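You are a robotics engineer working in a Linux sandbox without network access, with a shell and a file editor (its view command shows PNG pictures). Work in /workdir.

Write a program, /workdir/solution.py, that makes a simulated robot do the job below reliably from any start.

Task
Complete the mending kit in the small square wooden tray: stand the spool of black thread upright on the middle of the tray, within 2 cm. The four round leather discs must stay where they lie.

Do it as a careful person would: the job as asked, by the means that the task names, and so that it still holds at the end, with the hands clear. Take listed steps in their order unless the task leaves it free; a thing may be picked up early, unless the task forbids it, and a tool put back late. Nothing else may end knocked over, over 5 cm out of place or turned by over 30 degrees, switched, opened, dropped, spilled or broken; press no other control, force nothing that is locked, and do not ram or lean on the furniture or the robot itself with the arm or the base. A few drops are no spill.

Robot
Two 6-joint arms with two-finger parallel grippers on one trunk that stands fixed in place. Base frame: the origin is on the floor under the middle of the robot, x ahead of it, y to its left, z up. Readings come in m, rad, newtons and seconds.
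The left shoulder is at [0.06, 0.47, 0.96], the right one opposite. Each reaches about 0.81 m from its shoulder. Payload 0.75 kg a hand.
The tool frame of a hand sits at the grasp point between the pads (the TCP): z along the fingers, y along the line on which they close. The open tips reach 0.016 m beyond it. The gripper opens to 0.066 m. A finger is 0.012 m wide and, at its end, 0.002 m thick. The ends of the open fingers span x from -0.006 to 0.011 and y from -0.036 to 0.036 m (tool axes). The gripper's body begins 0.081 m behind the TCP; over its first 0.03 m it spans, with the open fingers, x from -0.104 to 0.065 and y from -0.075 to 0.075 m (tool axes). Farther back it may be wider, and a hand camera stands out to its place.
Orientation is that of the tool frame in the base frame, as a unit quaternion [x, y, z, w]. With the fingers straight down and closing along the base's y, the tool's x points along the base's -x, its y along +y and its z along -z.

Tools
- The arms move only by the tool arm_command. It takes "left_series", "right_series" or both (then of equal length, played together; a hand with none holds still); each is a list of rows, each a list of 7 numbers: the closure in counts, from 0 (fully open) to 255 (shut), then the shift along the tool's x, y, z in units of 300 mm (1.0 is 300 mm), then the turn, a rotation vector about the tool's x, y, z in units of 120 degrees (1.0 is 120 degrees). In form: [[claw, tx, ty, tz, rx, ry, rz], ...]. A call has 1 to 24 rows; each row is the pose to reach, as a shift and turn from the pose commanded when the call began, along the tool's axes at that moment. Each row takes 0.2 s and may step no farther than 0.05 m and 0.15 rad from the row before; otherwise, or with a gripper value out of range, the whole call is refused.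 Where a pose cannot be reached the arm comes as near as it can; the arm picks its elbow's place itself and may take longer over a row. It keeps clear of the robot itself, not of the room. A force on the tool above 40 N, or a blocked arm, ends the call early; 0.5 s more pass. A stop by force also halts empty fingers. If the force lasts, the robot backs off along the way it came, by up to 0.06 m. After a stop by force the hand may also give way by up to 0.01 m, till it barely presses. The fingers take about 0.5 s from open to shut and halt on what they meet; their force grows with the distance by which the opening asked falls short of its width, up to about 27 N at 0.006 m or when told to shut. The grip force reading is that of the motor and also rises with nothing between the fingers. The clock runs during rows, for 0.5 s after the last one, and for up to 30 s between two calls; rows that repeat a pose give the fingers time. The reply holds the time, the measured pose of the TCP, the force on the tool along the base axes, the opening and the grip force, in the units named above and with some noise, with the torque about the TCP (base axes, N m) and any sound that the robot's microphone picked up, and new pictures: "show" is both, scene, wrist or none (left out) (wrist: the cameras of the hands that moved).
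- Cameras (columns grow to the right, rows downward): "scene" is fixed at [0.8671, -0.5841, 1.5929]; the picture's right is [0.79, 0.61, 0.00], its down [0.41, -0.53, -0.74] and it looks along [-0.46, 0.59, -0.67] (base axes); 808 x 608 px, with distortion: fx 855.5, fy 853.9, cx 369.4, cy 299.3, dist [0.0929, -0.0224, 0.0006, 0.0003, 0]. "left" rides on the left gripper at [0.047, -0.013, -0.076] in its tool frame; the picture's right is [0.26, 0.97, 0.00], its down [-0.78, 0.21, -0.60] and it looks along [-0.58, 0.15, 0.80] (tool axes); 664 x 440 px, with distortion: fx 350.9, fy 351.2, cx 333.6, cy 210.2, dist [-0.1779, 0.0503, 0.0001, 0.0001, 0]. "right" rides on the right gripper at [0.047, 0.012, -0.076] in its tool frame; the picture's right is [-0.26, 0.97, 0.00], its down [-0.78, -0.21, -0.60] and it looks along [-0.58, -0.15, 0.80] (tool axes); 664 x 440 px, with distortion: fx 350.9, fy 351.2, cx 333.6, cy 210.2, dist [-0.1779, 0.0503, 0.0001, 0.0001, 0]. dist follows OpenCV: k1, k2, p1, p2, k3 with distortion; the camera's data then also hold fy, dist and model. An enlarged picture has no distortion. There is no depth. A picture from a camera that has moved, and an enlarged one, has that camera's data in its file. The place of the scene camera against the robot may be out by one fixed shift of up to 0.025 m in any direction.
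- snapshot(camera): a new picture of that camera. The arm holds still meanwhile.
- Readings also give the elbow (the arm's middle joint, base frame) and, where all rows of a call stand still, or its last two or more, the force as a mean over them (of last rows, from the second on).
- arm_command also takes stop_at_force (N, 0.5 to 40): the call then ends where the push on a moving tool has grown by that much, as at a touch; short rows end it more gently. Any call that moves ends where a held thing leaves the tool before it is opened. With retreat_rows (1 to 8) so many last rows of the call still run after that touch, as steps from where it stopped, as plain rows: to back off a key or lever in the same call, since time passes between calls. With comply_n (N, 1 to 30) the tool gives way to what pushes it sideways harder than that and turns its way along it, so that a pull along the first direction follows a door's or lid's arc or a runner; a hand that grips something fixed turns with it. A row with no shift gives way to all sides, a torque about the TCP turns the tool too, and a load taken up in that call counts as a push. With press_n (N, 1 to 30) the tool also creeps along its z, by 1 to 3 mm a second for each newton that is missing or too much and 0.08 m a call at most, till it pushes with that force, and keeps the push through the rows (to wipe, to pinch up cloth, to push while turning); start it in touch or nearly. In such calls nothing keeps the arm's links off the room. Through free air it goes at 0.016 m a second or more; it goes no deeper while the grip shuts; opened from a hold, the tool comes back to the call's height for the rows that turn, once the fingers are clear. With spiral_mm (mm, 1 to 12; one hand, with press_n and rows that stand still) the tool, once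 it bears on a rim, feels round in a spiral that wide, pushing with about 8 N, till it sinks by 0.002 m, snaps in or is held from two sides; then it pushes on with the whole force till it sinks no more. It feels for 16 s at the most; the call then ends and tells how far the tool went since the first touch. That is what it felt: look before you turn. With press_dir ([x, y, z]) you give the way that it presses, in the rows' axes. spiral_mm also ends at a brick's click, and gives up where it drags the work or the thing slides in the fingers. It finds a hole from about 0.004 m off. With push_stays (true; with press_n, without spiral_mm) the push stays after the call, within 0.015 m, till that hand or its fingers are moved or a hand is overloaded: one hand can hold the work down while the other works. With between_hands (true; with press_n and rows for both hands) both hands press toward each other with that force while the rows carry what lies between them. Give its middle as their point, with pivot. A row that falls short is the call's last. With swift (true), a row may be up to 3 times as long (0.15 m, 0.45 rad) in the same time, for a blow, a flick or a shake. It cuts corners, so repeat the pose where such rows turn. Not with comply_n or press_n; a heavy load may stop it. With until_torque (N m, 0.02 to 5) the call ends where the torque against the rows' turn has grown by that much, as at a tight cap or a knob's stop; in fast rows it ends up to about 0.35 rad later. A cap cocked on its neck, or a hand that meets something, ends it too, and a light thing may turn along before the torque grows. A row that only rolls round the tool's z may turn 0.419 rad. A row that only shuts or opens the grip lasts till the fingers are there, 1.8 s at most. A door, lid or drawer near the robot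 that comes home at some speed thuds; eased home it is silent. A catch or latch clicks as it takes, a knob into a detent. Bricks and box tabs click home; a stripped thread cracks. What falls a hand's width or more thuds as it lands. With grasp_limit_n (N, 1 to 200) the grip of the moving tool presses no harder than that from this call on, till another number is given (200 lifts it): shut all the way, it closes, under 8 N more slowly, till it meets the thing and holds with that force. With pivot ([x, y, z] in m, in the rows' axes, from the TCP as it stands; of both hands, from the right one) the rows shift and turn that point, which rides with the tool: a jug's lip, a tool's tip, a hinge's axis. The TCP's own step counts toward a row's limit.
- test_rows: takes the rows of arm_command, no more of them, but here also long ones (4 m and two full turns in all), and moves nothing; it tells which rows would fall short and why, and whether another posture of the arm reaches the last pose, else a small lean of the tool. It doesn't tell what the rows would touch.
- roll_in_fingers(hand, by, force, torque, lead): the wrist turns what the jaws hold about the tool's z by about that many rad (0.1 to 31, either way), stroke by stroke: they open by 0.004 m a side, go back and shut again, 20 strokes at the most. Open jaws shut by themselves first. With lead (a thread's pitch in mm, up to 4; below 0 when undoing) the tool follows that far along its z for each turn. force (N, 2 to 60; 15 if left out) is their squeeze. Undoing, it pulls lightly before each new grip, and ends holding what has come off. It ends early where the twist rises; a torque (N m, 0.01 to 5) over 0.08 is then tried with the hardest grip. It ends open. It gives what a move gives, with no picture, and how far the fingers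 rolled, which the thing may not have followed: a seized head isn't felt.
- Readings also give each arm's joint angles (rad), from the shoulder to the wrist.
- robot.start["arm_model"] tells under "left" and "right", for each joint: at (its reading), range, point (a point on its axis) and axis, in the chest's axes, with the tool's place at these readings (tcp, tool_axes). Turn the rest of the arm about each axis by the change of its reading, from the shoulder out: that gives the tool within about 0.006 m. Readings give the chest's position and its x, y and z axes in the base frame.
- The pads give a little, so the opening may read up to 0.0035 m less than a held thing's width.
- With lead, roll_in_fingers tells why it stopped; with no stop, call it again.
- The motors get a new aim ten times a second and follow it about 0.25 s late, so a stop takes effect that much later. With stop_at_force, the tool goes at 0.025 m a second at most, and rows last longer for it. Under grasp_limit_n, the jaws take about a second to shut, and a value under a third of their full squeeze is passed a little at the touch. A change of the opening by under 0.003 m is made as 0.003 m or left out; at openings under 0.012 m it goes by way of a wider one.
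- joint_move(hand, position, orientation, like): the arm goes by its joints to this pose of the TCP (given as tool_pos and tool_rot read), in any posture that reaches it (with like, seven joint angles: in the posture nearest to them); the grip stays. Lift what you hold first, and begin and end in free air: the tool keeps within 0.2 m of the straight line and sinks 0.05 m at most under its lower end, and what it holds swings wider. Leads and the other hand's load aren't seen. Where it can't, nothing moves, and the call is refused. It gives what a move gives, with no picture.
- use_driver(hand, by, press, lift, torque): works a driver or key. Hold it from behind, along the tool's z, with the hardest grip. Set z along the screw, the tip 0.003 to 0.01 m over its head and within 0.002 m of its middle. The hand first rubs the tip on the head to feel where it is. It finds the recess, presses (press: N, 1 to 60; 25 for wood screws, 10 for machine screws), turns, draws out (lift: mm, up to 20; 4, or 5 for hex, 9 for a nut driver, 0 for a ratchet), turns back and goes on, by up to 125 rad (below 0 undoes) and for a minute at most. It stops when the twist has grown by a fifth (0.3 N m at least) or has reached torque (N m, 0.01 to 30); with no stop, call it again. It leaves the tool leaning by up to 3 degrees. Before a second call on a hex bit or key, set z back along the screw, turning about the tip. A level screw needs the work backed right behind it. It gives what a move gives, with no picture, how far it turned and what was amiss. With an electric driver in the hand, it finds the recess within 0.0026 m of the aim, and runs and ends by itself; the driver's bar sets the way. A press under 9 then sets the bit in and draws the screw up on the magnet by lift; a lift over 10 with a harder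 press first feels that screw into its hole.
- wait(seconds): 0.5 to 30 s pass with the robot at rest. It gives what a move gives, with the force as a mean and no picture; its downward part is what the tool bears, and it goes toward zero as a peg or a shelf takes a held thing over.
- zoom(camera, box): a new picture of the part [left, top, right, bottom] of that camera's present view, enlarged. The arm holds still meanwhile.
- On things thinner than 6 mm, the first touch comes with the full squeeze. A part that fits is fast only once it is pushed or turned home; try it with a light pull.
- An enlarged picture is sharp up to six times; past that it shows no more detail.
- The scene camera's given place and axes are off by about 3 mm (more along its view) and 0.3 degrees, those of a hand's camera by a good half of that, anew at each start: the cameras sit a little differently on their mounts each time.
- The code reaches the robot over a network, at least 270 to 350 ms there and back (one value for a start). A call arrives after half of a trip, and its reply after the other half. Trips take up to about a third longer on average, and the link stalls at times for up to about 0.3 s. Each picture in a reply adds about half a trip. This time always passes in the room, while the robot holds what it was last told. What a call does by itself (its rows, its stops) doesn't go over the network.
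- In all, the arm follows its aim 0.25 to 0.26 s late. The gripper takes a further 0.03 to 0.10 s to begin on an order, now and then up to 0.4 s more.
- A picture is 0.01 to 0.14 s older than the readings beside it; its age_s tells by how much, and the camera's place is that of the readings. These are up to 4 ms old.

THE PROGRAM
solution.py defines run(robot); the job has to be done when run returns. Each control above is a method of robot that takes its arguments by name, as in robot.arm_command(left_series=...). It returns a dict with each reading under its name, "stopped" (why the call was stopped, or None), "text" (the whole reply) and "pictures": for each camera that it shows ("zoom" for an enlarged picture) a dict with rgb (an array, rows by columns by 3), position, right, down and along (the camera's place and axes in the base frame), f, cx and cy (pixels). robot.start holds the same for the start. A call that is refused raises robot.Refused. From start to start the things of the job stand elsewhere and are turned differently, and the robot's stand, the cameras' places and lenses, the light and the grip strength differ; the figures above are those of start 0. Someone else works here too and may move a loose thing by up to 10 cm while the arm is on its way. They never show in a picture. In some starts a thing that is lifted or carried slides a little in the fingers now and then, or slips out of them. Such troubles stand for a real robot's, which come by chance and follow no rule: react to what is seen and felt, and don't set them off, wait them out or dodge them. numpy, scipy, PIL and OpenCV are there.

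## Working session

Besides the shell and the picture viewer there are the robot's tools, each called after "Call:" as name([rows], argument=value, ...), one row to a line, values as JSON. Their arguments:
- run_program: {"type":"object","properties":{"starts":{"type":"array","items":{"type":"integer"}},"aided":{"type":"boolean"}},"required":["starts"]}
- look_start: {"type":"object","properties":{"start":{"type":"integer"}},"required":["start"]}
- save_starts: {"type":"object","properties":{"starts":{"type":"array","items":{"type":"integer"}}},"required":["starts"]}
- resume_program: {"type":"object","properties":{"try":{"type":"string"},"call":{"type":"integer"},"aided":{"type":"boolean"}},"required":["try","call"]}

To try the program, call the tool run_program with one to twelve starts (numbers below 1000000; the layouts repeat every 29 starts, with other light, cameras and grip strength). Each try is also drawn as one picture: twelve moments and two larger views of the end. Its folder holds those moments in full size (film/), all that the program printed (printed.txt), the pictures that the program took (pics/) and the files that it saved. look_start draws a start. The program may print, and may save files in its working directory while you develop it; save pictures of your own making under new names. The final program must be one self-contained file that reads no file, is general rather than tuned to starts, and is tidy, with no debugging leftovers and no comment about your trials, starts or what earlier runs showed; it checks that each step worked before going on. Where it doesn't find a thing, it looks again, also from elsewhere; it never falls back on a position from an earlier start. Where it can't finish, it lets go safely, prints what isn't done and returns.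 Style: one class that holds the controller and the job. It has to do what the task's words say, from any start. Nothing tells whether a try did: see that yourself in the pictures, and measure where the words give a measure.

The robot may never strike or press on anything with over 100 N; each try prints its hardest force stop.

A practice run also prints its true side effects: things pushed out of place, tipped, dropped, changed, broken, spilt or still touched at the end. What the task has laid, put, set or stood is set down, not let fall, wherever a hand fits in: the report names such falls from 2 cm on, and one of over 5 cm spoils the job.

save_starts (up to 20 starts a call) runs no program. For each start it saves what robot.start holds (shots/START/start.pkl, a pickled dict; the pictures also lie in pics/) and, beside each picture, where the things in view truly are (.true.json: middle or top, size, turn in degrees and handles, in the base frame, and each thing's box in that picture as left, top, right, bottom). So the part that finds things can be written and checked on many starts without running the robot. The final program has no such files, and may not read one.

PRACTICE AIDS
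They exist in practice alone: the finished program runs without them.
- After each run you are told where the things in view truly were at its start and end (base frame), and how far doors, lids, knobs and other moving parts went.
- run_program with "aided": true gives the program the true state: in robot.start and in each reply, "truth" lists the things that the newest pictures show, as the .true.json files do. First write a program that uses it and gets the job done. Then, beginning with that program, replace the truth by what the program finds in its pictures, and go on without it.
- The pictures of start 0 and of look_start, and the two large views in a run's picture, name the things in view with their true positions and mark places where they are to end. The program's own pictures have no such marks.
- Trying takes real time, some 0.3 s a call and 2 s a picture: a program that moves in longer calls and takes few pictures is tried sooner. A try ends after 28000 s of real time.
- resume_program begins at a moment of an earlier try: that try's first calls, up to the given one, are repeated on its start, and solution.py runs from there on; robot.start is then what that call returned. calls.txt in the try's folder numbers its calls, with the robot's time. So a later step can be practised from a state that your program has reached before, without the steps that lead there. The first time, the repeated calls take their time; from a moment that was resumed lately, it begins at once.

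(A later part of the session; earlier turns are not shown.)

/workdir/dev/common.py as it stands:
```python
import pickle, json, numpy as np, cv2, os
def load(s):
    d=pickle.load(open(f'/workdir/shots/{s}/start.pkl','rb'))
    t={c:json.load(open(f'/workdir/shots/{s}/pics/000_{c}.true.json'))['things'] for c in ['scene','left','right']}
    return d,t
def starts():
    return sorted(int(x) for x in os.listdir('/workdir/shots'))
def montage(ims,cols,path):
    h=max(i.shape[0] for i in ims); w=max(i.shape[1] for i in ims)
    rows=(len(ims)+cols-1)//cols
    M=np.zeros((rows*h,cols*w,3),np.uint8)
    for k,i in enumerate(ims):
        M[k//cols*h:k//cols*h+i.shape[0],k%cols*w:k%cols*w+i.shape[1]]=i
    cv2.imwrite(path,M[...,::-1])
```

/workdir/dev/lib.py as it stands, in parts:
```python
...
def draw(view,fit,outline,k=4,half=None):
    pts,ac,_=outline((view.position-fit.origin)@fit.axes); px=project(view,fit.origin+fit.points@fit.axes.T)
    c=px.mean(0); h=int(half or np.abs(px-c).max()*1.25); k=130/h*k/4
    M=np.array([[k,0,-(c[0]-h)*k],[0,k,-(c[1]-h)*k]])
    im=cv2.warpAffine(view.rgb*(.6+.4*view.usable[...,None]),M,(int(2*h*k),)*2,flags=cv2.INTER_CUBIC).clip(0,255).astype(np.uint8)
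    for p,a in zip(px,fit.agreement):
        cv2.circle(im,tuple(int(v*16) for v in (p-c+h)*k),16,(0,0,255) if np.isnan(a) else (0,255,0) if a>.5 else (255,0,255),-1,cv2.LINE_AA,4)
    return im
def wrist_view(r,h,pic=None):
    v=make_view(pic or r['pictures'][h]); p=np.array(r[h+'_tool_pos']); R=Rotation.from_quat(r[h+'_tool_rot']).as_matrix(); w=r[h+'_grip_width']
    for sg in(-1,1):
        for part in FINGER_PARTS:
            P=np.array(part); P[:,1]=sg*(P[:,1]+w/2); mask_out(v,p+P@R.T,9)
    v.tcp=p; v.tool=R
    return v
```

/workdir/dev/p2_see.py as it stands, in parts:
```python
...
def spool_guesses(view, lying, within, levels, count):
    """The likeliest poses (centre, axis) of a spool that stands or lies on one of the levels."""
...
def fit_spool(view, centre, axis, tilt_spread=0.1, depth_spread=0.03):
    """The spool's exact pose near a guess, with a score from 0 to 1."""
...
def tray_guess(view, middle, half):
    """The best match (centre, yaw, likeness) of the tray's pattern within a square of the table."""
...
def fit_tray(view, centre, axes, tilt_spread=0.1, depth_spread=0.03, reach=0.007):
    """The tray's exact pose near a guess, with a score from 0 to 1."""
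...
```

Call:
run_program(starts=[12,1,14,7,25,19], aided=true)

```text
start 12: the program ran to its end; ended at 39 s after 18 calls; force stops 0; side effects: none; picture: runs/007_start12/film.png
truly, at the start (base frame, m): thread spool middle [0.672, -0.14, 0.778], turned -158.0 degrees; wooden tray top [0.463, -0.011, 0.754], turned 114.0 degrees; sewing needle middle [0.635, -0.197, 0.842], turned 130.0 degrees; thread end middle [0.659, -0.224, 0.835]; clear lid middle [0.578, -0.304, 0.752], turned 85.0 degrees; pincushion middle [0.653, -0.216, 0.816], turned 130.0 degrees; clear box middle [0.655, -0.35, 0.79], turned 96.0 degrees; part-used yarn skein middle [0.572, -0.136, 0.769]; stem glass middle [0.653, -0.216, 0.795], turned -90.0 degrees; yarn end middle [0.488, -0.092, 0.751]; crochet spike middle [0.643, -0.341, 0.763]; satin band middle [0.572, -0.471, 0.77], its own corners [[0.561, -0.415, 0.789], [0.557, -0.508, 0.789], [0.587, -0.517, 0.75], [0.58, -0.429, 0.789]], 26% lying open; satin band middle [0.602, -0.452, 0.77], its own corners [[0.587, -0.409, 0.75], [0.589, -0.488, 0.789], [0.621, -0.493, 0.789], [0.618, -0.417, 0.789]], 29% lying open; crochet spike middle [0.662, -0.352, 0.767]; yarn tangle middle [0.638, -0.16, 0.762]; leather disc middle [0.427, 0.002, 0.756], turned 114.0 degrees
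truly, at the end (base frame, m): thread spool middle [0.672, -0.14, 0.778], turned -158.0 degrees; wooden tray top [0.463, -0.011, 0.754], turned 114.0 degrees; leather disc middle [0.45, -0.047, 0.756], turned 114.0 degrees; leather disc middle [0.427, 0.002, 0.756], turned 114.0 degrees; wooden tray middle [0.463, -0.011, 0.756], turned 114.0 degrees; leather disc middle [0.499, -0.025, 0.756], turned 114.0 degrees; yarn end middle [0.488, -0.092, 0.751]; leather disc middle [0.476, 0.025, 0.756], turned 114.0 degrees; part-used yarn skein middle [0.572, -0.136, 0.769]; banded yarn skein middle [0.605, -0.062, 0.774]; sewing needle middle [0.635, -0.197, 0.842], turned 130.0 degrees; sewing needle middle [0.633, -0.216, 0.845], turned 130.0 degrees; steel pin middle [0.643, -0.226, 0.845], turned 130.0 degrees; steel pin middle [0.646, -0.229, 0.845], turned 130.0 degrees; steel pin middle [0.649, -0.224, 0.842], turned 130.0 degrees; thread end middle [0.659, -0.224, 0.835]
spool 0
   way [ 1  1 -1  0 -1 -1] moved [ 309  675 -604    0 -101  -86] lag [-4  9 11  0  4  2] err [  0   1  -3   0 -10  -3]
move err [2.2 0.9 0.5] [ 0.3 -0.6  0.2] F [-20.7, -8.6, -6.1] 6.7
spool 1
   way [ 1  1 -1  0  1  1] moved [165  -7  14  -2   0 164] lag [  0   2  22  -2 -10  -6] err [  4  -6  11  -2 -10  -1]
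move err [-1.5  1.  -0.2] [ 0.1 -0.3  0.2] F [-18.3, -13.3, -6.5] 9.5
spool 2
   way [-1  1  1  1 -1 -1] moved [ -87   60   74    2 -379  -78] lag [ 1  6  0 -3  4  5] err [-3  6  8  0 -3  2]
move err [-1.2 -1.9 -5.7] [-0.3  0.6 -0.2] F [0.7, 1.3, 5.1] 11.7
spool 3
   way [ 1  1  1  0 -1  0] moved [   2   27  151   -2 -448    1] lag [-1  7  1 -5  2  6] err [-1  3  3 -2 -3  3]
move err [-0.4 -1.  -2.9] [-0.2  0.2 -0.2] F [5.6, 1.8, 6.2] 14.3
   way [ 0  1 -1  1  1 -1] moved [   2  -50 -357    7  727   -8] lag [ 1  4 18  0 -4  2] err [ 3 -2 -6  5  8 -4]
move err [-1.3  1.5  3.2] [0.2 0.1 0.3] F [-21.7, -11.3, -8.4] 16.7
tray 0
   way [ 1 -1  1 -1 -1  1] moved [ 352 -272  513   -8  -50    7] lag [-4 39 -3  0  3 -3] err [-2 -7 -3 -3  0  2]
move err [ 2.2 -0.4  4.4] [ 0.4 -0.6 -0.2] F [13.4, 14.4, 1.6] 19.8
tray 1
   way [ 1  1  1  1 -1  0] moved [   2   89  206    8 -623   -2] lag [-4  4 -6  4 15 -5] err [ 0  2 -3  5 12  0]
move err [-1.5 -0.7 -1.1] [-0.3  0.7 -0.2] F [2.9, 3.3, 6.8] 22.8
tray 2
   way [ 0  1  1 -1 -1  0] moved [   2   97   94   -7 -470    7] lag [-2  3 -3  1  8  2] err [ 2 -1  3 -2 -7  7]
move err [-0.7  0.6 -0.1] [ 0.3 -0.1 -0.1] F [3.4, 2.8, 6.3] 24.8
tray 3
   way [ 1  1 -1 -1  1  1] moved [ 242  133 -244 -735  438 1360] lag [-2  6 14 -2 -4  4] err [ 1  3 -6 -2  3  8]
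move err [0.1 1.  0.1] [ 0.1 -0.  -0.4] F [-6.6, -11.8, 2.3] 28.2
tray 4
   way [-1  1 -1  1  1 -1] moved [ -487    -2     7  1470    -5 -2735] lag [ 1  6 17 -4 -6 -5] err [-1  1  1 -2 -2 -9]
move err [ 0.4 -0.3 -0.7] [-0.2 -0.4  0.4] F [-15.4, -9.0, 2.0] 32.4
tray 5
   way [ 1  1 -1 -1  1  1] moved [  351   101   -34 -1564  -298  2522] lag [-1  4 15 -2 -2 -1] err [ 0 -1 -1 -1  6  4]
move err [ 0.2 -1.  -0.3] [-0.1  0.  -0.4] F [-7.9, -15.0, 4.4] 36.5
   way [-1  1 -1  1  1 -1] moved [  -96  -158  -506   829   993 -1140] lag [ 1  3 23 -2 -6  1] err [ 0 -1  7  0  2  2]
move err [-1.4 -1.  -1.1] [-0.2  0.3 -0.1] F [-16.0, -18.1, -7.9] 39.3

start 1: the program ran to its end; ended at 42 s after 19 calls; force stops 0; side effects: none; picture: runs/007_start1/film.png
truly, at the start (base frame, m): thread spool middle [0.646, 0.152, 0.778], turned -115.0 degrees; wooden tray top [0.67, -0.166, 0.754], turned -68.0 degrees; wool needle middle [0.513, 0.074, 0.751], turned -157.0 degrees; leather disc middle [0.635, -0.15, 0.756], turned -68.0 degrees; yarn skein middle [0.596, 0.114, 0.77]; fringed eye patch middle [0.437, 0.336, 0.752], its own corners [[0.393, 0.217, 0.752], [0.568, 0.32, 0.752], [0.495, 0.446, 0.752], [0.306, 0.363, 0.752]], 100% lying open; leather disc middle [0.655, -0.201, 0.756], turned -68.0 degrees; crochet hook middle [0.58, 0.206, 0.752], turned 166.0 degrees; wooden tray middle [0.67, -0.166, 0.756], turned -68.0 degrees; leather disc middle [0.685, -0.131, 0.756], turned -68.0 degrees; leather disc middle [0.705, -0.181, 0.756], turned -68.0 degrees; banded yarn skein middle [0.676, 0.047, 0.774]
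truly, at the end (base frame, m): thread spool middle [0.646, 0.152, 0.778], turned -115.0 degrees; wooden tray top [0.67, -0.166, 0.754], turned -68.0 degrees; leather disc middle [0.655, -0.201, 0.756], turned -68.0 degrees; leather disc middle [0.635, -0.15, 0.756], turned -68.0 degrees; wooden tray middle [0.67, -0.166, 0.756], turned -68.0 degrees; leather disc middle [0.705, -0.181, 0.756], turned -68.0 degrees; leather disc middle [0.685, -0.131, 0.756], turned -68.0 degrees; banded yarn skein middle [0.676, 0.047, 0.774]; fringed eye patch middle [0.437, 0.336, 0.752], its own corners [[0.393, 0.217, 0.752], [0.568, 0.32, 0.752], [0.495, 0.446, 0.752], [0.306, 0.363, 0.752]], 100% lying open; yarn end middle [0.781, -0.015, 0.751]; wool needle middle [0.513, 0.074, 0.751], turned -157.0 degrees; yarn skein middle [0.596, 0.114, 0.77]; part-used yarn skein middle [0.753, 0.076, 0.769]; fringe trim middle [0.54, 0.6, 0.764]; sewing needle middle [0.751, 0.164, 0.842], turned -95.0 degrees; yarn tangle middle [0.723, 0.14, 0.762]
spool 0
   way [-1  1 -1  0 -1 -1] moved [-483  560 -427    2 -183  -84] lag [ 0  8  9  2  4 -3] err [ -4   0  -5   2 -10  -8]
move err [ 1.8 -3.4  1.8] [-0.4 -0.8  0.2] F [-14.3, 10.0, -4.4] 7.1
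spool 1
   way [ 1  1 -1 -1  1  1] moved [174  -2   5  -2  10 179] lag [-5  6 10  3  0 -4] err [-1 -2  0  0  0  1]
move err [0.4 0.2 0.7] [-0.  -0.1  0.1] F [-10.2, 4.4, -0.9] 9.9
spool 2
   way [-1  1  1  1 -1 -1] moved [ -85   60   77    5 -387  -86] lag [ 1  7 -3  2  7  0] err [0 4 5 5 1 0]
move err [-0.9  1.  -3.9] [ 0.5  0.3 -0.1] F [3.2, -1.2, 5.6] 12.1
spool 3
   way [ 0  1  1 -1 -1  0] moved [   0   35  139   -5 -442    0] lag [ 1  3 -2  3 12  0] err [ 0 -3  2  0  4  0]
move err [-1.5  0.5  0.4] [ 0.1  0.2 -0. ] F [0.7, -0.3, 6.1] 14.8
   way [ 0 -1 -1  0  1  0] moved [  -2  -81 -298   -3  693    3] lag [-1 39 21  0 -9  3] err [-2 -9 11 -3 -9  4]
move err [-1.4 -1.   1.1] [-0.3 -0.2 -0.3] F [2.7, -2.3, -7.4] 17.0
   way [ 1 -1  1  1  1 -1] moved [ 400 -616  511    1  307   -5] lag [-3 28  2 -1 -5  0] err [  1 -13   5  -2   4  -2]
move err [-3.4  0.4  2.1] [-0.1 -0.2  0.1] F [12.9, -2.3, 3.9] 19.9
tray 0
   way [ 1  1 -1  0 -1 -1] moved [ 362  702 -632   -2 -109  -10] lag [-6 12 -4 -2 19  0] err [ -2   4 -18  -2   5  -5]
move err [2.9 0.7 3.6] [ 0.1 -0.6  0.2] F [-18.6, -9.9, -3.1] 23.4
tray 1
   way [ 0  1  1  0 -1  1] moved [   5   31  267    2 -652    8] lag [-1  5 -3  0  7 -2] err [  3  -6   5   0 -12   3]
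move err [0.6 2.2 2.3] [ 0.4 -0.7 -0.1] F [3.4, 0.4, 5.3] 26.4
tray 2
   way [-1  1  1  0 -1 -1] moved [  -7   82   96    9 -423  -15] lag [  0   6  -4   9  12 -11] err [ -4   1   1   9   2 -12]
move err [-0.2 -1.3 -1.2] [-0.1  0.2  0. ] F [1.0, 1.2, 5.8] 28.5
tray 3
   way [ 1  1 -1 -1  1  1] moved [ 218  152 -276 -622  395 1183] lag [-1  5 19 -2 -4  6] err [  4  -1  17 -11  -4  17]
move err [-3.4 -0.7 -4.1] [-0.3  0.1 -0.4] F [-15.8, -15.0, 2.2] 31.9
tray 4
   way [-1  1 -1  1  1 -1] moved [ -422     2   -14  1213     2 -2325] lag [ 4  6 17 -5 -5  6] err [ 3  1  3 -2 -2  0]
move err [-0.7  0.9 -0.9] [-0.   0.   0.2] F [-21.7, -3.8, 1.9] 36.0
tray 5
   way [ 1  1 -1 -1  1  1] moved [  300   104   -61 -1146  -273  1978] lag [-3  5 17  1 -4  1] err [-1  0  1  2  3 -2]
move err [-0.  -1.  -0.7] [-0.1  0.2 -0.1] F [-19.2, -13.3, 4.2] 39.4
   way [-1  1 -1  1  1 -1] moved [ -82   27 -798  544 1147 -815] lag [  3 -50 126  -4 -62   1] err [  0 -55 109   0 -55  -1]
move err [-12.3  -6.   -4.4] [0.1 0.  0. ] F [-15.7, -8.7, -3.1] 42.3

start 14: the program ran to its end; ended at 39 s after 18 calls; force stops 0; side effects: none; picture: runs/007_start14/film.png
truly, at the start (base frame, m): thread spool middle [0.653, -0.123, 0.778], turned 134.0 degrees; wooden tray top [0.432, -0.023, 0.754], turned -70.0 degrees; yarn end middle [0.481, -0.215, 0.751]; leather disc middle [0.416, -0.058, 0.756], turned -70.0 degrees; banded yarn skein middle [0.542, -0.111, 0.774]; leather disc middle [0.397, -0.007, 0.756], turned -70.0 degrees; part-used yarn skein middle [0.571, -0.187, 0.769]; leather disc middle [0.467, -0.039, 0.756], turned -70.0 degrees; leather disc middle [0.448, 0.011, 0.756], turned -70.0 degrees; wooden tray middle [0.432, -0.023, 0.756], turned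 -70.0 degrees; sewing needle middle [0.66, -0.185, 0.842], turned 175.0 degrees; sewing needle middle [0.671, -0.2, 0.845], turned 175.0 degrees; steel pin middle [0.685, -0.2, 0.845], turned 175.0 degrees; steel pin middle [0.69, -0.2, 0.845], turned 175.0 degrees; yarn tangle middle [0.635, -0.157, 0.762]; wool needle middle [0.569, 0.053, 0.751], turned 113.0 degrees
truly, at the end (base frame, m): thread spool middle [0.653, -0.123, 0.778], turned 134.0 degrees; wooden tray top [0.432, -0.023, 0.754], turned -70.0 degrees; leather disc middle [0.416, -0.058, 0.756], turned -70.0 degrees; leather disc middle [0.397, -0.007, 0.756], turned -70.0 degrees; wooden tray middle [0.432, -0.023, 0.756], turned -70.0 degrees; leather disc middle [0.467, -0.039, 0.756], turned -70.0 degrees; leather disc middle [0.448, 0.011, 0.756], turned -70.0 degrees; banded yarn skein middle [0.542, -0.111, 0.774]; yarn end middle [0.481, -0.215, 0.751]; part-used yarn skein middle [0.571, -0.187, 0.769]; yarn skein middle [0.61, -0.031, 0.77]; wool needle middle [0.569, 0.053, 0.751], turned 113.0 degrees; sewing needle middle [0.66, -0.185, 0.842], turned 175.0 degrees; sewing needle middle [0.671, -0.2, 0.845], turned 175.0 degrees; yarn tangle middle [0.635, -0.157, 0.762]; steel pin middle [0.685, -0.2, 0.845], turned 175.0 degrees
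spool 0
   way [ 1  1 -1  0 -1 -1] moved [ 344  635 -547    0 -125  -96] lag [-3  7  9  0  7  0] err [ 1 -1 -5  0 -7 -7]
move err [2.  2.  1.9] [ 0.3 -0.7  0.5] F [-16.5, -10.1, -3.9] 6.7
spool 1
   way [ 1  1 -1  0  1  1] moved [162   0   4  -2   7 175] lag [-4  6 10 -2  0 -1] err [-1 -1 -1 -2  0  4]
move err [ 0.2 -0.2  0.1] [-0.1 -0.1 -0.2] F [-17.8, -12.7, -5.6] 9.2
spool 2
   way [-1  1  1  1 -1 -1] moved [ -82   53   77    0 -386  -86] lag [ 3  8 -6 -5 10  1] err [-1  2  2 -2  1  0]
move err [-0.3 -1.2 -1.8] [-0.2  0.2 -0.1] F [0.8, 1.5, 6.3] 11.4
spool 3
   way [ 0  1  1  0 -1  0] moved [  -2   31  153    0 -450    3] lag [ 1  7 -3 -5  7  4] err [-3 -1  4 -2 -3  3]
move err [ 0.3 -1.8 -1. ] [ 0.   0.  -0.3] F [3.0, 2.3, 6.2] 13.8
   way [ 0  1 -1  1  1 -1] moved [  -3  -52 -335    9  710  -13] lag [-2  8 15  0 -5 -3] err [-2  1  4  6 -5 -7]
move err [ 0.1  0.1 -1.4] [0.3 0.  0.2] F [-19.0, -11.7, -6.9] 15.9
tray 0
   way [ 1 -1  1 -1 -1  1] moved [ 352 -330  578   -7  -54    7] lag [-5 43 -7  1  7 -6] err [-1 -3 -3  0 -1 -3]
move err [1.2 0.3 2.2] [ 0.4 -0.3  0.1] F [11.9, 13.6, 2.5] 19.0
tray 1
   way [ 0  1  1  0 -1  1] moved [   2   89  211    5 -644   -2] lag [ -3   1   1   6   4 -10] err [ 1 -6  8  5 -3 -5]
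move err [-1.9 -0.6  0.3] [0.2 0.1 0.2] F [2.2, 1.4, 6.2] 21.8
tray 2
   way [ 0  1  1 -1 -1  1] moved [   0  117   77   -7 -445   12] lag [-3  2 -3  4 16 -5] err [ 1  0 -2 -2 11  7]
move err [-1.2 -0.4 -0.5] [-0.2  0.5 -0.3] F [3.5, 1.1, 6.4] 23.7
tray 3
   way [ 1  1 -1 -1  1  1] moved [ 260  124 -215 -797  433 1449] lag [-2  1 20  0 -6  4] err [ 2 -1  7 -6 -3 11]
move err [-1.  -0.4 -0.9] [ 0.2 -0.1 -0. ] F [-4.7, -14.6, 2.7] 27.1
tray 4
   way [-1  1 -1  1  1 -1] moved [ -520     5    -7  1597     0 -2910] lag [ 3  5 18  2 -8 -5] err [-1  4  0  5 -3 -9]
move err [ 0.7  0.3 -1.1] [ 0.1 -0.2  0. ] F [-12.4, -7.9, 1.9] 31.5
tray 5
   way [ 1  1 -1 -1  1  1] moved [  372   101   -31 -1774  -299  2768] lag [ -4   4  12   7  -2 -10] err [-1  0 -6  6  8 -4]
move err [ 2.  -0.6  1.5] [ 0.  -0.  -0.5] F [-6.5, -12.1, 5.5] 35.6
   way [-1  1 -1  1  1 -1] moved [ -105  -195  -470   974   967 -1298] lag [ 1  8 11  1  0  1] err [-2  4 -2  0 10  5]
move err [ 0.3 -1.7 -1.4] [-0.3  0.4 -0.5] F [-14.3, -15.8, -6.8] 38.4

start 7: the program ran to its end; ended at 43 s after 19 calls; force stops 0; side effects: none; picture: runs/007_start7/film.png
truly, at the start (base frame, m): thread spool middle [0.577, 0.112, 0.778], turned -46.0 degrees; wooden tray top [0.419, -0.016, 0.754], turned 159.0 degrees; leather disc middle [0.384, -0.032, 0.756], turned 159.0 degrees; leather disc middle [0.435, -0.051, 0.756], turned 159.0 degrees; wooden tray middle [0.419, -0.016, 0.756], turned 159.0 degrees; leather disc middle [0.404, 0.019, 0.756], turned 159.0 degrees; leather disc middle [0.454, -0.001, 0.756], turned 159.0 degrees; yarn end middle [0.551, -0.074, 0.751]; banded yarn skein middle [0.613, 0.031, 0.774]; part-used yarn skein middle [0.642, -0.045, 0.769]; wool needle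 middle [0.639, 0.194, 0.751], turned 113.0 degrees; yarn skein middle [0.68, 0.111, 0.77]; yarn tangle middle [0.706, -0.015, 0.762]
truly, at the end (base frame, m): thread spool middle [0.577, 0.112, 0.778], turned -46.0 degrees; wooden tray top [0.419, -0.016, 0.754], turned 159.0 degrees; leather disc middle [0.384, -0.032, 0.756], turned 159.0 degrees; leather disc middle [0.435, -0.051, 0.756], turned 159.0 degrees; wooden tray middle [0.419, -0.016, 0.756], turned 159.0 degrees; leather disc middle [0.404, 0.019, 0.756], turned 159.0 degrees; leather disc middle [0.454, -0.001, 0.756], turned 159.0 degrees; yarn end middle [0.551, -0.074, 0.751]; banded yarn skein middle [0.613, 0.031, 0.774]; part-used yarn skein middle [0.642, -0.045, 0.769]; yarn tangle middle [0.706, -0.015, 0.762]; yarn skein middle [0.68, 0.111, 0.77]; pincushion middle [0.756, -0.044, 0.816], turned 175.0 degrees; stem glass middle [0.756, -0.044, 0.795], turned -45.0 degrees
spool 0
   way [-1  1 -1  1 -1 -1] moved [-597  423 -216    7 -248  -93] lag [ 2  0 21  2  2  2] err [ -2  -8   7   5 -12  -3]
move err [1.2 0.2 1.5] [-0.3 -0.9  0.1] F [-13.5, 12.6, -3.6] 6.9
spool 1
   way [ 1  1 -1 -1  1  1] moved [185  10 -14  -3  14 185] lag [-7  4 12  5  2 -9] err [-3  2 -7  2  2 -4]
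move err [ 1.3 -1.7  1.3] [-0.1 -0.3  0.1] F [-16.9, 8.0, -5.8] 9.6
spool 2
   way [-1  1  1  1 -1 -1] moved [ -91   65   75   -2 -386  -92] lag [  2   9 -11   0  14   0] err [-1  6 -3  0  9 -3]
move err [-1.   0.5 -2.3] [0.3 0.5 0.2] F [2.7, -0.4, 6.4] 11.8
spool 3
   way [ 0  1  1  0 -1  1] moved [  -1   43  141   -3 -464   13] lag [ 1  2 -4 -3  7  3] err [-2 -6  6 -3 -7 10]
move err [-1.1 -0.7  1.1] [-0.2 -0.2 -0.5] F [3.4, -2.7, 6.8] 14.3
   way [ 0 -1 -1  1  1 -1] moved [   0  -99 -293    5  716  -12] lag [ 1 38 17  0  0  2] err [ 1 -7  3  1 -1  1]
move err [0.3 0.6 2.3] [-0.1 -0.3  0.1] F [-0.4, 0.8, -10.1] 16.5
   way [ 1 -1  1 -1  1  1] moved [ 506 -480  311    0  363    2] lag [-7 31 -4  5 -4  0] err [-1 -9  1  2 -4  0]
move err [-0.3  0.1  2.2] [ 0.1 -0.7 -0. ] F [15.2, -1.1, 5.7] 19.1
tray 0
   way [ 1  1 -1  0 -1  0] moved [ 807  333  -67    4 -314    2] lag [ 1  3 10  2  4  2] err [  5  -5  -4   2 -10   2]
move err [0.9 3.7 2.9] [ 0.9 -0.6  0. ] F [-9.4, -13.1, -4.3] 23.0
tray 1
   way [-1  1  1 -1 -1  0] moved [  -4  100  215   -9 -641    0] lag [ 5  4  2 -4 -1  2] err [ 1  1 10 -7 -8  2]
move err [-0.4 -1.9 -3.2] [-0.2 -0.2  0.1] F [2.1, 3.2, 6.4] 25.9
tray 2
   way [ 0  1  1  1 -1  0] moved [  -3  110   73    9 -441    0] lag [ 2  4 -4 -2 12  2] err [-2  0 -4  2 11  2]
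move err [ 1.1 -1.2 -0.2] [-0.2  0.3 -0.4] F [3.3, 3.5, 5.9] 28.0
tray 3
   way [ 1  1 -1 -1  1  1] moved [ 262  127 -220 -793  439 1448] lag [-1  6 10  6  1 -7] err [ 0  2 -1  7  1 -2]
move err [-0.3 -0.7 -1.6] [-0.   0.3 -0.3] F [-6.9, -15.2, 2.5] 31.6
tray 4
   way [-1  1 -1  1  1 -1] moved [ -524    -7    11  1594    -8 -2913] lag [ 0  0 21  2 -6 -6] err [ -4  -5  10   5  -7 -11]
move err [ 0.4 -2.6 -0.5] [-0.  -0.2 -0.1] F [-14.6, -7.9, 2.6] 36.0
tray 5
   way [ 1  1 -1 -1  1  1] moved [  381   119   -46 -1794  -297  2798] lag [ 0  7 12  9 -1 -6] err [  2   8 -11   6   6   1]
move err [ 1.2  1.3 -1.2] [ 0.   0.  -0.5] F [-7.2, -14.2, 6.3] 40.2
   way [-1  1 -1  1  1 -1] moved [ -100  -203  -471   986   970 -1318] lag [ 4  8 11 -2  3  0] err [ 2  4 -5 -2 11  2]
move err [-0.9 -0.2 -0.9] [-0.5  0.2 -0.2] F [-10.6, -14.0, -4.6] 43.2

start 25: the program ran to its end; ended at 41 s after 19 calls; force stops 0; side effects: none; picture: runs/007_start25/film.png
truly, at the start (base frame, m): thread spool middle [0.653, -0.195, 0.778], turned -32.0 degrees; wooden tray top [0.469, 0.026, 0.754], turned 51.0 degrees; leather disc middle [0.431, 0.022, 0.756], turned 51.0 degrees; leather disc middle [0.465, 0.064, 0.756], turned 51.0 degrees; wooden tray middle [0.469, 0.026, 0.756], turned 51.0 degrees; leather disc middle [0.473, -0.012, 0.756], turned 51.0 degrees; leather disc middle [0.507, 0.03, 0.756], turned 51.0 degrees; yarn end middle [0.516, -0.18, 0.751]; wool needle middle [0.604, 0.088, 0.751], turned 113.0 degrees; banded yarn skein middle [0.578, -0.075, 0.774]; yarn skein middle [0.645, 0.005, 0.77]; part-used yarn skein middle [0.606, -0.152, 0.769]; sewing needle middle [0.695, -0.15, 0.842], turned 175.0 degrees; sewing needle middle [0.707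, -0.165, 0.845], turned 175.0 degrees; steel pin middle [0.721, -0.165, 0.845], turned 175.0 degrees; steel pin middle [0.725, -0.165, 0.845], turned 175.0 degrees
truly, at the end (base frame, m): thread spool middle [0.653, -0.195, 0.778], turned -32.0 degrees; wooden tray top [0.469, 0.026, 0.754], turned 51.0 degrees; leather disc middle [0.465, 0.064, 0.756], turned 51.0 degrees; leather disc middle [0.431, 0.022, 0.756], turned 51.0 degrees; wooden tray middle [0.469, 0.026, 0.756], turned 51.0 degrees; leather disc middle [0.507, 0.03, 0.756], turned 51.0 degrees; leather disc middle [0.473, -0.012, 0.756], turned 51.0 degrees; wool needle middle [0.604, 0.088, 0.751], turned 113.0 degrees; banded yarn skein middle [0.578, -0.075, 0.774]; yarn skein middle [0.645, 0.005, 0.77]; yarn end middle [0.516, -0.18, 0.751]; part-used yarn skein middle [0.606, -0.152, 0.769]; sewing needle middle [0.695, -0.15, 0.842], turned 175.0 degrees; yarn tangle middle [0.67, -0.122, 0.762]; crochet hook middle [0.736, 0.021, 0.752], turned 76.0 degrees; sewing needle middle [0.707, -0.165, 0.845], turned 175.0 degrees
spool 0
   way [ 1  1 -1  1 -1 -1] moved [ 238  510 -351    4 -204 -106] lag [-6  5 14 -1  0  2] err [ -2  -3   0   2 -14  -8]
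move err [2.7 0.3 1.7] [ 0.4 -1.   0.3] F [-16.5, -5.4, -2.6] 6.3
spool 1
   way [ 1  1 -1 -1  1  1] moved [176  -2   4  -5   5 180] lag [ -8   0  18   0 -10  -9] err [-2 -5  4 -3 -9 -4]
move err [ 1.6 -0.8  1.5] [ 0.1 -0.7  0.1] F [-14.2, -9.1, -4.8] 8.9
spool 2
   way [-1  1  1  1 -1 -1] moved [ -84   70   66   -4 -370  -75] lag [ 6  6 -9 -9 14 12] err [ 2  8 -1 -7 10  9]
move err [-1.7 -1.  -4.5] [-0.7  0.7 -0.4] F [-0.7, -0.4, 5.0] 11.1
spool 3
   way [-1  1  1  1 -1 -1] moved [  -7   42  142   16 -457  -19] lag [ 1  7 -5 -2 13  2] err [ -5   3   4   9  -1 -10]
move err [ 0.2 -2.  -1.9] [0.1 0.2 0. ] F [1.7, 0.6, 6.8] 13.4
   way [ 0 -1 -1 -1  1  1] moved [   2  -86 -320   -9  718   19] lag [ 3 45  6 -1  3  5] err [  1  -1 -14  -1  10  13]
move err [1.1 0.9 4.9] [ 0.3 -0.3 -0.6] F [1.3, -0.8, -8.2] 15.6
   way [-1 -1  1  0  1 -1] moved [-335 -590  470    2  308  -19] lag [-1 20  4  1 -3 -5] err [ -4 -25  11   2  -3 -10]
move err [-4.  -2.   4.6] [ 0.2 -1.   0.2] F [14.1, 2.8, 4.2] 18.2
tray 0
   way [-1  1 -1  0 -1  0] moved [-723  407 -165    0 -286    5] lag [ 7 -4 27  0 -4  3] err [  3 -12  13   0 -18   3]
move err [0.8 0.5 1.3] [-0.8 -0.7 -0. ] F [-11.6, 12.6, -3.9] 21.8
tray 1
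   way [-1  1  1  0 -1 -1] moved [  -3   96  204   -2 -611   -3] lag [ 6 -2  4 -2 10  5] err [ 0  1 12 -2  8  0]
move err [-3.9  3.5 -5. ] [0.7 0.8 0. ] F [1.3, -0.6, 7.1] 24.6
tray 2
   way [ 0  1  1  1 -1  0] moved [  -4  106   71    0 -461    2] lag [ 2  3 -4 -5  9  7] err [-4  5 -5 -2 -1  2]
move err [-0.6 -2.8 -0.8] [-0.1 -0.  -0.1] F [3.7, -1.6, 7.7] 26.5
tray 3
   way [ 1  1 -1 -1  1  1] moved [ 250  126 -237 -738  426 1375] lag [-5  4 13 11 -6 -7] err [-1  3 -9  9 -6 -2]
move err [ 3.3 -1.1  1.2] [ 0.  -0.7  0.1] F [-16.3, 8.6, 2.5] 29.7
tray 4
   way [-1  1 -1  1  1 -1] moved [ -494     0     7  1489     7 -2758] lag [ 3  6 14 -7 -4  3] err [-2  3 -2  0  1 -2]
move err [-1.1 -1.7 -0.5] [-0.1 -0.1 -0.1] F [-7.7, 16.5, 1.6] 33.8
tray 5
   way [ 1  1 -1 -1  1  1] moved [  358   101   -24 -1625  -311  2582] lag [-4  4 20 -3 -7  6] err [  1   0   4 -12  -3  13]
move err [-0.7 -0.3 -0.4] [-0.2 -0.  -0. ] F [-14.7, 10.6, 4.5] 37.7
   way [-1  1 -1  1  1 -1] moved [  -96  -169  -510   874   997 -1185] lag [ 5  4 16 -6 -4 10] err [ 1  0 -4  1  5  3]
move err [0.5 0.3 1.1] [ 0.1 -0.  -0.1] F [-17.9, 19.0, -8.3] 40.5

start 19: the program ran to its end; ended at 43 s after 19 calls; force stops 0; side effects: none; picture: runs/007_start19/film.png
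truly, at the start (base frame, m): thread spool middle [0.675, -0.136, 0.778], turned -107.0 degrees; wooden tray top [0.496, 0.032, 0.754], turned -106.0 degrees; leather disc middle [0.477, 0.065, 0.756], turned -106.0 degrees; leather disc middle [0.463, 0.013, 0.756], turned -106.0 degrees; yarn end middle [0.488, -0.092, 0.751]; sewing needle middle [0.633, -0.216, 0.845], turned 130.0 degrees; wooden tray middle [0.496, 0.032, 0.756], turned -106.0 degrees; sewing needle middle [0.635, -0.197, 0.842], turned 130.0 degrees; part-used yarn skein middle [0.572, -0.136, 0.769]; steel pin middle [0.643, -0.226, 0.845], turned 130.0 degrees; steel pin middle [0.646, -0.229, 0.845], turned 130.0 degrees; leather disc middle [0.529, 0.051, 0.756], turned -106.0 degrees; leather disc middle [0.515, -0.001, 0.756], turned -106.0 degrees; thread end middle [0.659, -0.224, 0.835]; pincushion middle [0.653, -0.216, 0.816], turned 130.0 degrees; banded yarn skein middle [0.605, -0.062, 0.774]
truly, at the end (base frame, m): thread spool middle [0.675, -0.136, 0.778], turned -107.0 degrees; wooden tray top [0.496, 0.032, 0.754], turned -106.0 degrees; leather disc middle [0.477, 0.065, 0.756], turned -106.0 degrees; leather disc middle [0.463, 0.013, 0.756], turned -106.0 degrees; wooden tray middle [0.496, 0.032, 0.756], turned -106.0 degrees; leather disc middle [0.529, 0.051, 0.756], turned -106.0 degrees; leather disc middle [0.515, -0.001, 0.756], turned -106.0 degrees; yarn end middle [0.488, -0.092, 0.751]; banded yarn skein middle [0.605, -0.062, 0.774]; part-used yarn skein middle [0.572, -0.136, 0.769]; sewing needle middle [0.635, -0.197, 0.842], turned 130.0 degrees; yarn skein middle [0.709, -0.053, 0.77]; sewing needle middle [0.633, -0.216, 0.845], turned 130.0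 degrees; wool needle middle [0.74, 0.035, 0.751], turned 68.0 degrees; satin band middle [0.572, -0.471, 0.77], its own corners [[0.561, -0.415, 0.789], [0.557, -0.508, 0.789], [0.587, -0.517, 0.75], [0.58, -0.429, 0.789]], 26% lying open; yarn tangle middle [0.638, -0.16, 0.762]
spool 0
   way [ 1  1 -1  0 -1 -1] moved [ 317  690 -635    2  -91  -85] lag [ 0  8  6  2 11  5] err [ 4  0 -8  2 -3  0]
move err [0.8 3.5 2.5] [ 0.4 -0.6  0.2] F [-17.6, -7.6, -3.6] 7.0
spool 1
   way [ 1  1 -1 -1  1  1] moved [152  -4  12  -2  -5 159] lag [-5  4 12  3 -8 -6] err [-4 -4  4  0 -8 -1]
move err [ 1.  -0.6  0.5] [ 0.3 -0.3 -0.1] F [-4.6, -4.6, -0.5] 9.7
spool 2
   way [-1  1  1  1 -1 -1] moved [ -77   52   85    0 -382  -82] lag [ 3  3  3 -3  7  2] err [-1  1 11  0 -4 -3]
move err [-1.3 -1.1 -4.2] [-0.2  0.4  0.1] F [3.0, 2.4, 6.5] 11.9
spool 3
   way [ 0  1  1  0 -1  1] moved [  -1   32  147    3 -447    6] lag [ 2  8  0  0  6 -2] err [-2  5  0  3 -3  3]
move err [ 0.8 -0.3 -2.4] [ 0.2  0.1 -0.4] F [2.7, 2.5, 5.6] 14.5
   way [ 0  1 -1 -1  1 -1] moved [  -2  -35 -374   -3  736   -3] lag [ 0  9  7  2 -1  2] err [-3  3 -8  0 10  1]
move err [ 0.2 -1.5  0.4] [-0.1  0.2 -0.2] F [-19.7, -10.2, -7.3] 16.7
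   way [-1 -1  1  0  1  0] moved [-396 -778  756   -5  201  -10] lag [  1  32 -14  -3   9  -8] err [ -2 -14 -14  -5  13 -10]
move err [-1.9 -1.7  9.1] [-0.2 -1.   0.3] F [12.5, 3.0, 5.4] 19.7
tray 0
   way [-1  1 -1  0 -1  1] moved [-687  457 -239   -2 -260    4] lag [ 0 -2 20  0  3 -3] err [ -4 -10   6   0 -11   2]
move err [-0.6 -2.   2.6] [-0.6 -0.6 -0.3] F [-10.2, 10.8, -1.9] 23.4
tray 1
   way [ 1  1  1  0 -1 -1] moved [   5   95  214   -5 -625   -4] lag [-3  5  4 -5  4  3] err [ 1  8 12 -5 -2 -2]
move err [-3.3  2.4 -7.6] [0.5 0.8 0.3] F [-1.2, 1.2, 3.8] 26.3
tray 2
   way [ 0  1  1  1 -1  1] moved [   0   90   75   26 -442  -15] lag [ -3   4  -1  16   9 -21] err [  1   0  -2  21   4 -17]
move err [ 0.7  1.5 -0.3] [ 0.5 -0.1  0.1] F [2.6, -0.3, 6.2] 28.3
tray 3
   way [ 1  1 -1 -1  1  1] moved [ 239  128 -235 -761  412 1387] lag [-3  2 20 -2 -7  9] err [  1  -2   2 -18  -7  32]
move err [ 1.3 -1.1  2.2] [-0.7 -1.  -0.6] F [-14.5, 6.6, 3.3] 31.6
tray 4
   way [-1  1 -1  1  1 -1] moved [ -478     5   -11  1459    11 -2709] lag [ 1  5 11 -5 -2  8] err [ 0  3 -9 -3  4 -1]
move err [ 1.1 -1.5  0.9] [-0.3 -0.   0.3] F [-7.5, 14.2, 2.8] 35.9
tray 5
   way [ 1  1 -1 -1  1  1] moved [  344   100   -24 -1522  -313  2460] lag [-3  4 15 -7 -7  8] err [ 0  0  2 -6 -5  8]
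move err [ 0.4 -0.1  0.7] [-0.1 -0.1  0.1] F [-12.3, 8.2, 4.9] 39.9
   way [-1  1 -1  1  1 -1] moved [  -91  -147  -524   806  1011 -1111] lag [  2  -3  30  -1 -14   4] err [ 1 -7 15  6 -4 -4]
move err [-0.8  2.8 -1.2] [0.4 0.  0.3] F [-15.2, 16.2, -5.7] 42.7
```

```bash
cd /workdir/dev; cat > data7.py <<'E'
from common import *; import lib; from lib import *; import glob
def sets():
    out=[]
    for d in sorted(glob.glob('../runs/007_*')):
        L=pickle.load(open(d+'/log.pkl','rb')); T=L[0][2]['truth']
        sp=np.array([x for x in T if x['name']=='thread spool'][0]['centre']); x=[x for x in T if x['name']=='wooden tray'][0]; tr=np.array(x.get('top',x.get('centre'))); tr[2]=.75
        for i,(n,k,r) in enumerate(L):
            if n in('spool','tray'):
                rr=L[i-1][2]; out.append(Record(run=d[8:],what=n,hand=k,view=wrist_view(rr,k),sp=sp,tr=tr,yaw=np.radians(x['yaw']),zoom=False,q=rr[k+'_joint angles']))
                if i+1<len(L) and L[i+1][0]=='zoom': out.append(Record(run=d[8:],what=n,hand=k,view=wrist_view(rr,k,L[i+1][2]['pictures']['zoom']),sp=sp,tr=tr,yaw=np.radians(x['yaw']),zoom=True,q=rr[k+'_joint angles']))
    return out
E
cat > cal.py <<'E'
from data7 import *
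S=sets()
for s in S:
    v=s.view
    if s.what=='tray': c,A,l=tray_guess(v,s.tr,.06); s.fit=fit_tray(v,c,A)
    else:
        G=spool_guesses(v,False,lambda P:np.linalg.norm(P[:,:2]-s.sp[:2],axis=1)<.05,[.735,.75,.765],3); s.fit=max([fit_spool(v,c,a) for c,a in G],key=lambda f:f.score)
def ev(what):
    r=[]
    for s in S:
        if s.what!=what or not s.zoom: continue
        f=fit_tray(s.view,s.fit.origin,s.fit.axes,reach=.002) if what=='tray' else fit_spool(s.view,s.fit.origin,s.fit.axis)
        r.append(np.nanmean(f.agreement))
    return np.mean(r)
for what,names in [('tray',['DISC_EDGE','DISC_RADIUS','DISC_OFFSET','TRAY_CORNER','TRAY_RIM','TRAY_FLOOR']),('spool',['THREAD_RADIUS','FLANGE_THICK','FLANGE_RADIUS'])]:
    best=ev(what); print(what,best)
    for st in [.0006,.0003,.00015]:
        for n in names:
            for sg in(1,-1):
                while True:
                    old=getattr(lib,n); setattr(lib,n,old+sg*st*(3 if n=='TRAY_CORNER' else 1)); e=ev(what)
                    if e>best+.001: best=e
                    else: setattr(lib,n,old); break
    print(best,{n:round(getattr(lib,n),5) for n in names})
ims=[]
for what in('tray','spool'):
  for s in [s for s in S if s.what==what and s.zoom][1:8:2]:
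    f=fit_tray(s.view,s.fit.origin,s.fit.axes,reach=.002) if what=='tray' else fit_spool(s.view,s.fit.origin,s.fit.axis)
    ims.append(draw(s.view,f,tray_outline if what=='tray' else spool_outline,6))
montage(ims,4,'m.png')
E
time python3 cal.py
```

```text
tray 0.6685329451101332
0.7035575104520823 {'DISC_EDGE': 0.0058, 'DISC_RADIUS': 0.018, 'DISC_OFFSET': 0.027, 'TRAY_CORNER': 0.011, 'TRAY_RIM': 0.0117, 'TRAY_FLOOR': 0.0034}
spool 0.6943234438009531
0.8291065181236573 {'THREAD_RADIUS': 0.00865, 'FLANGE_THICK': 0.00605, 'FLANGE_RADIUS': 0.0109}
real	0m16.933s
user	0m16.922s
sys	0m0.472s
```

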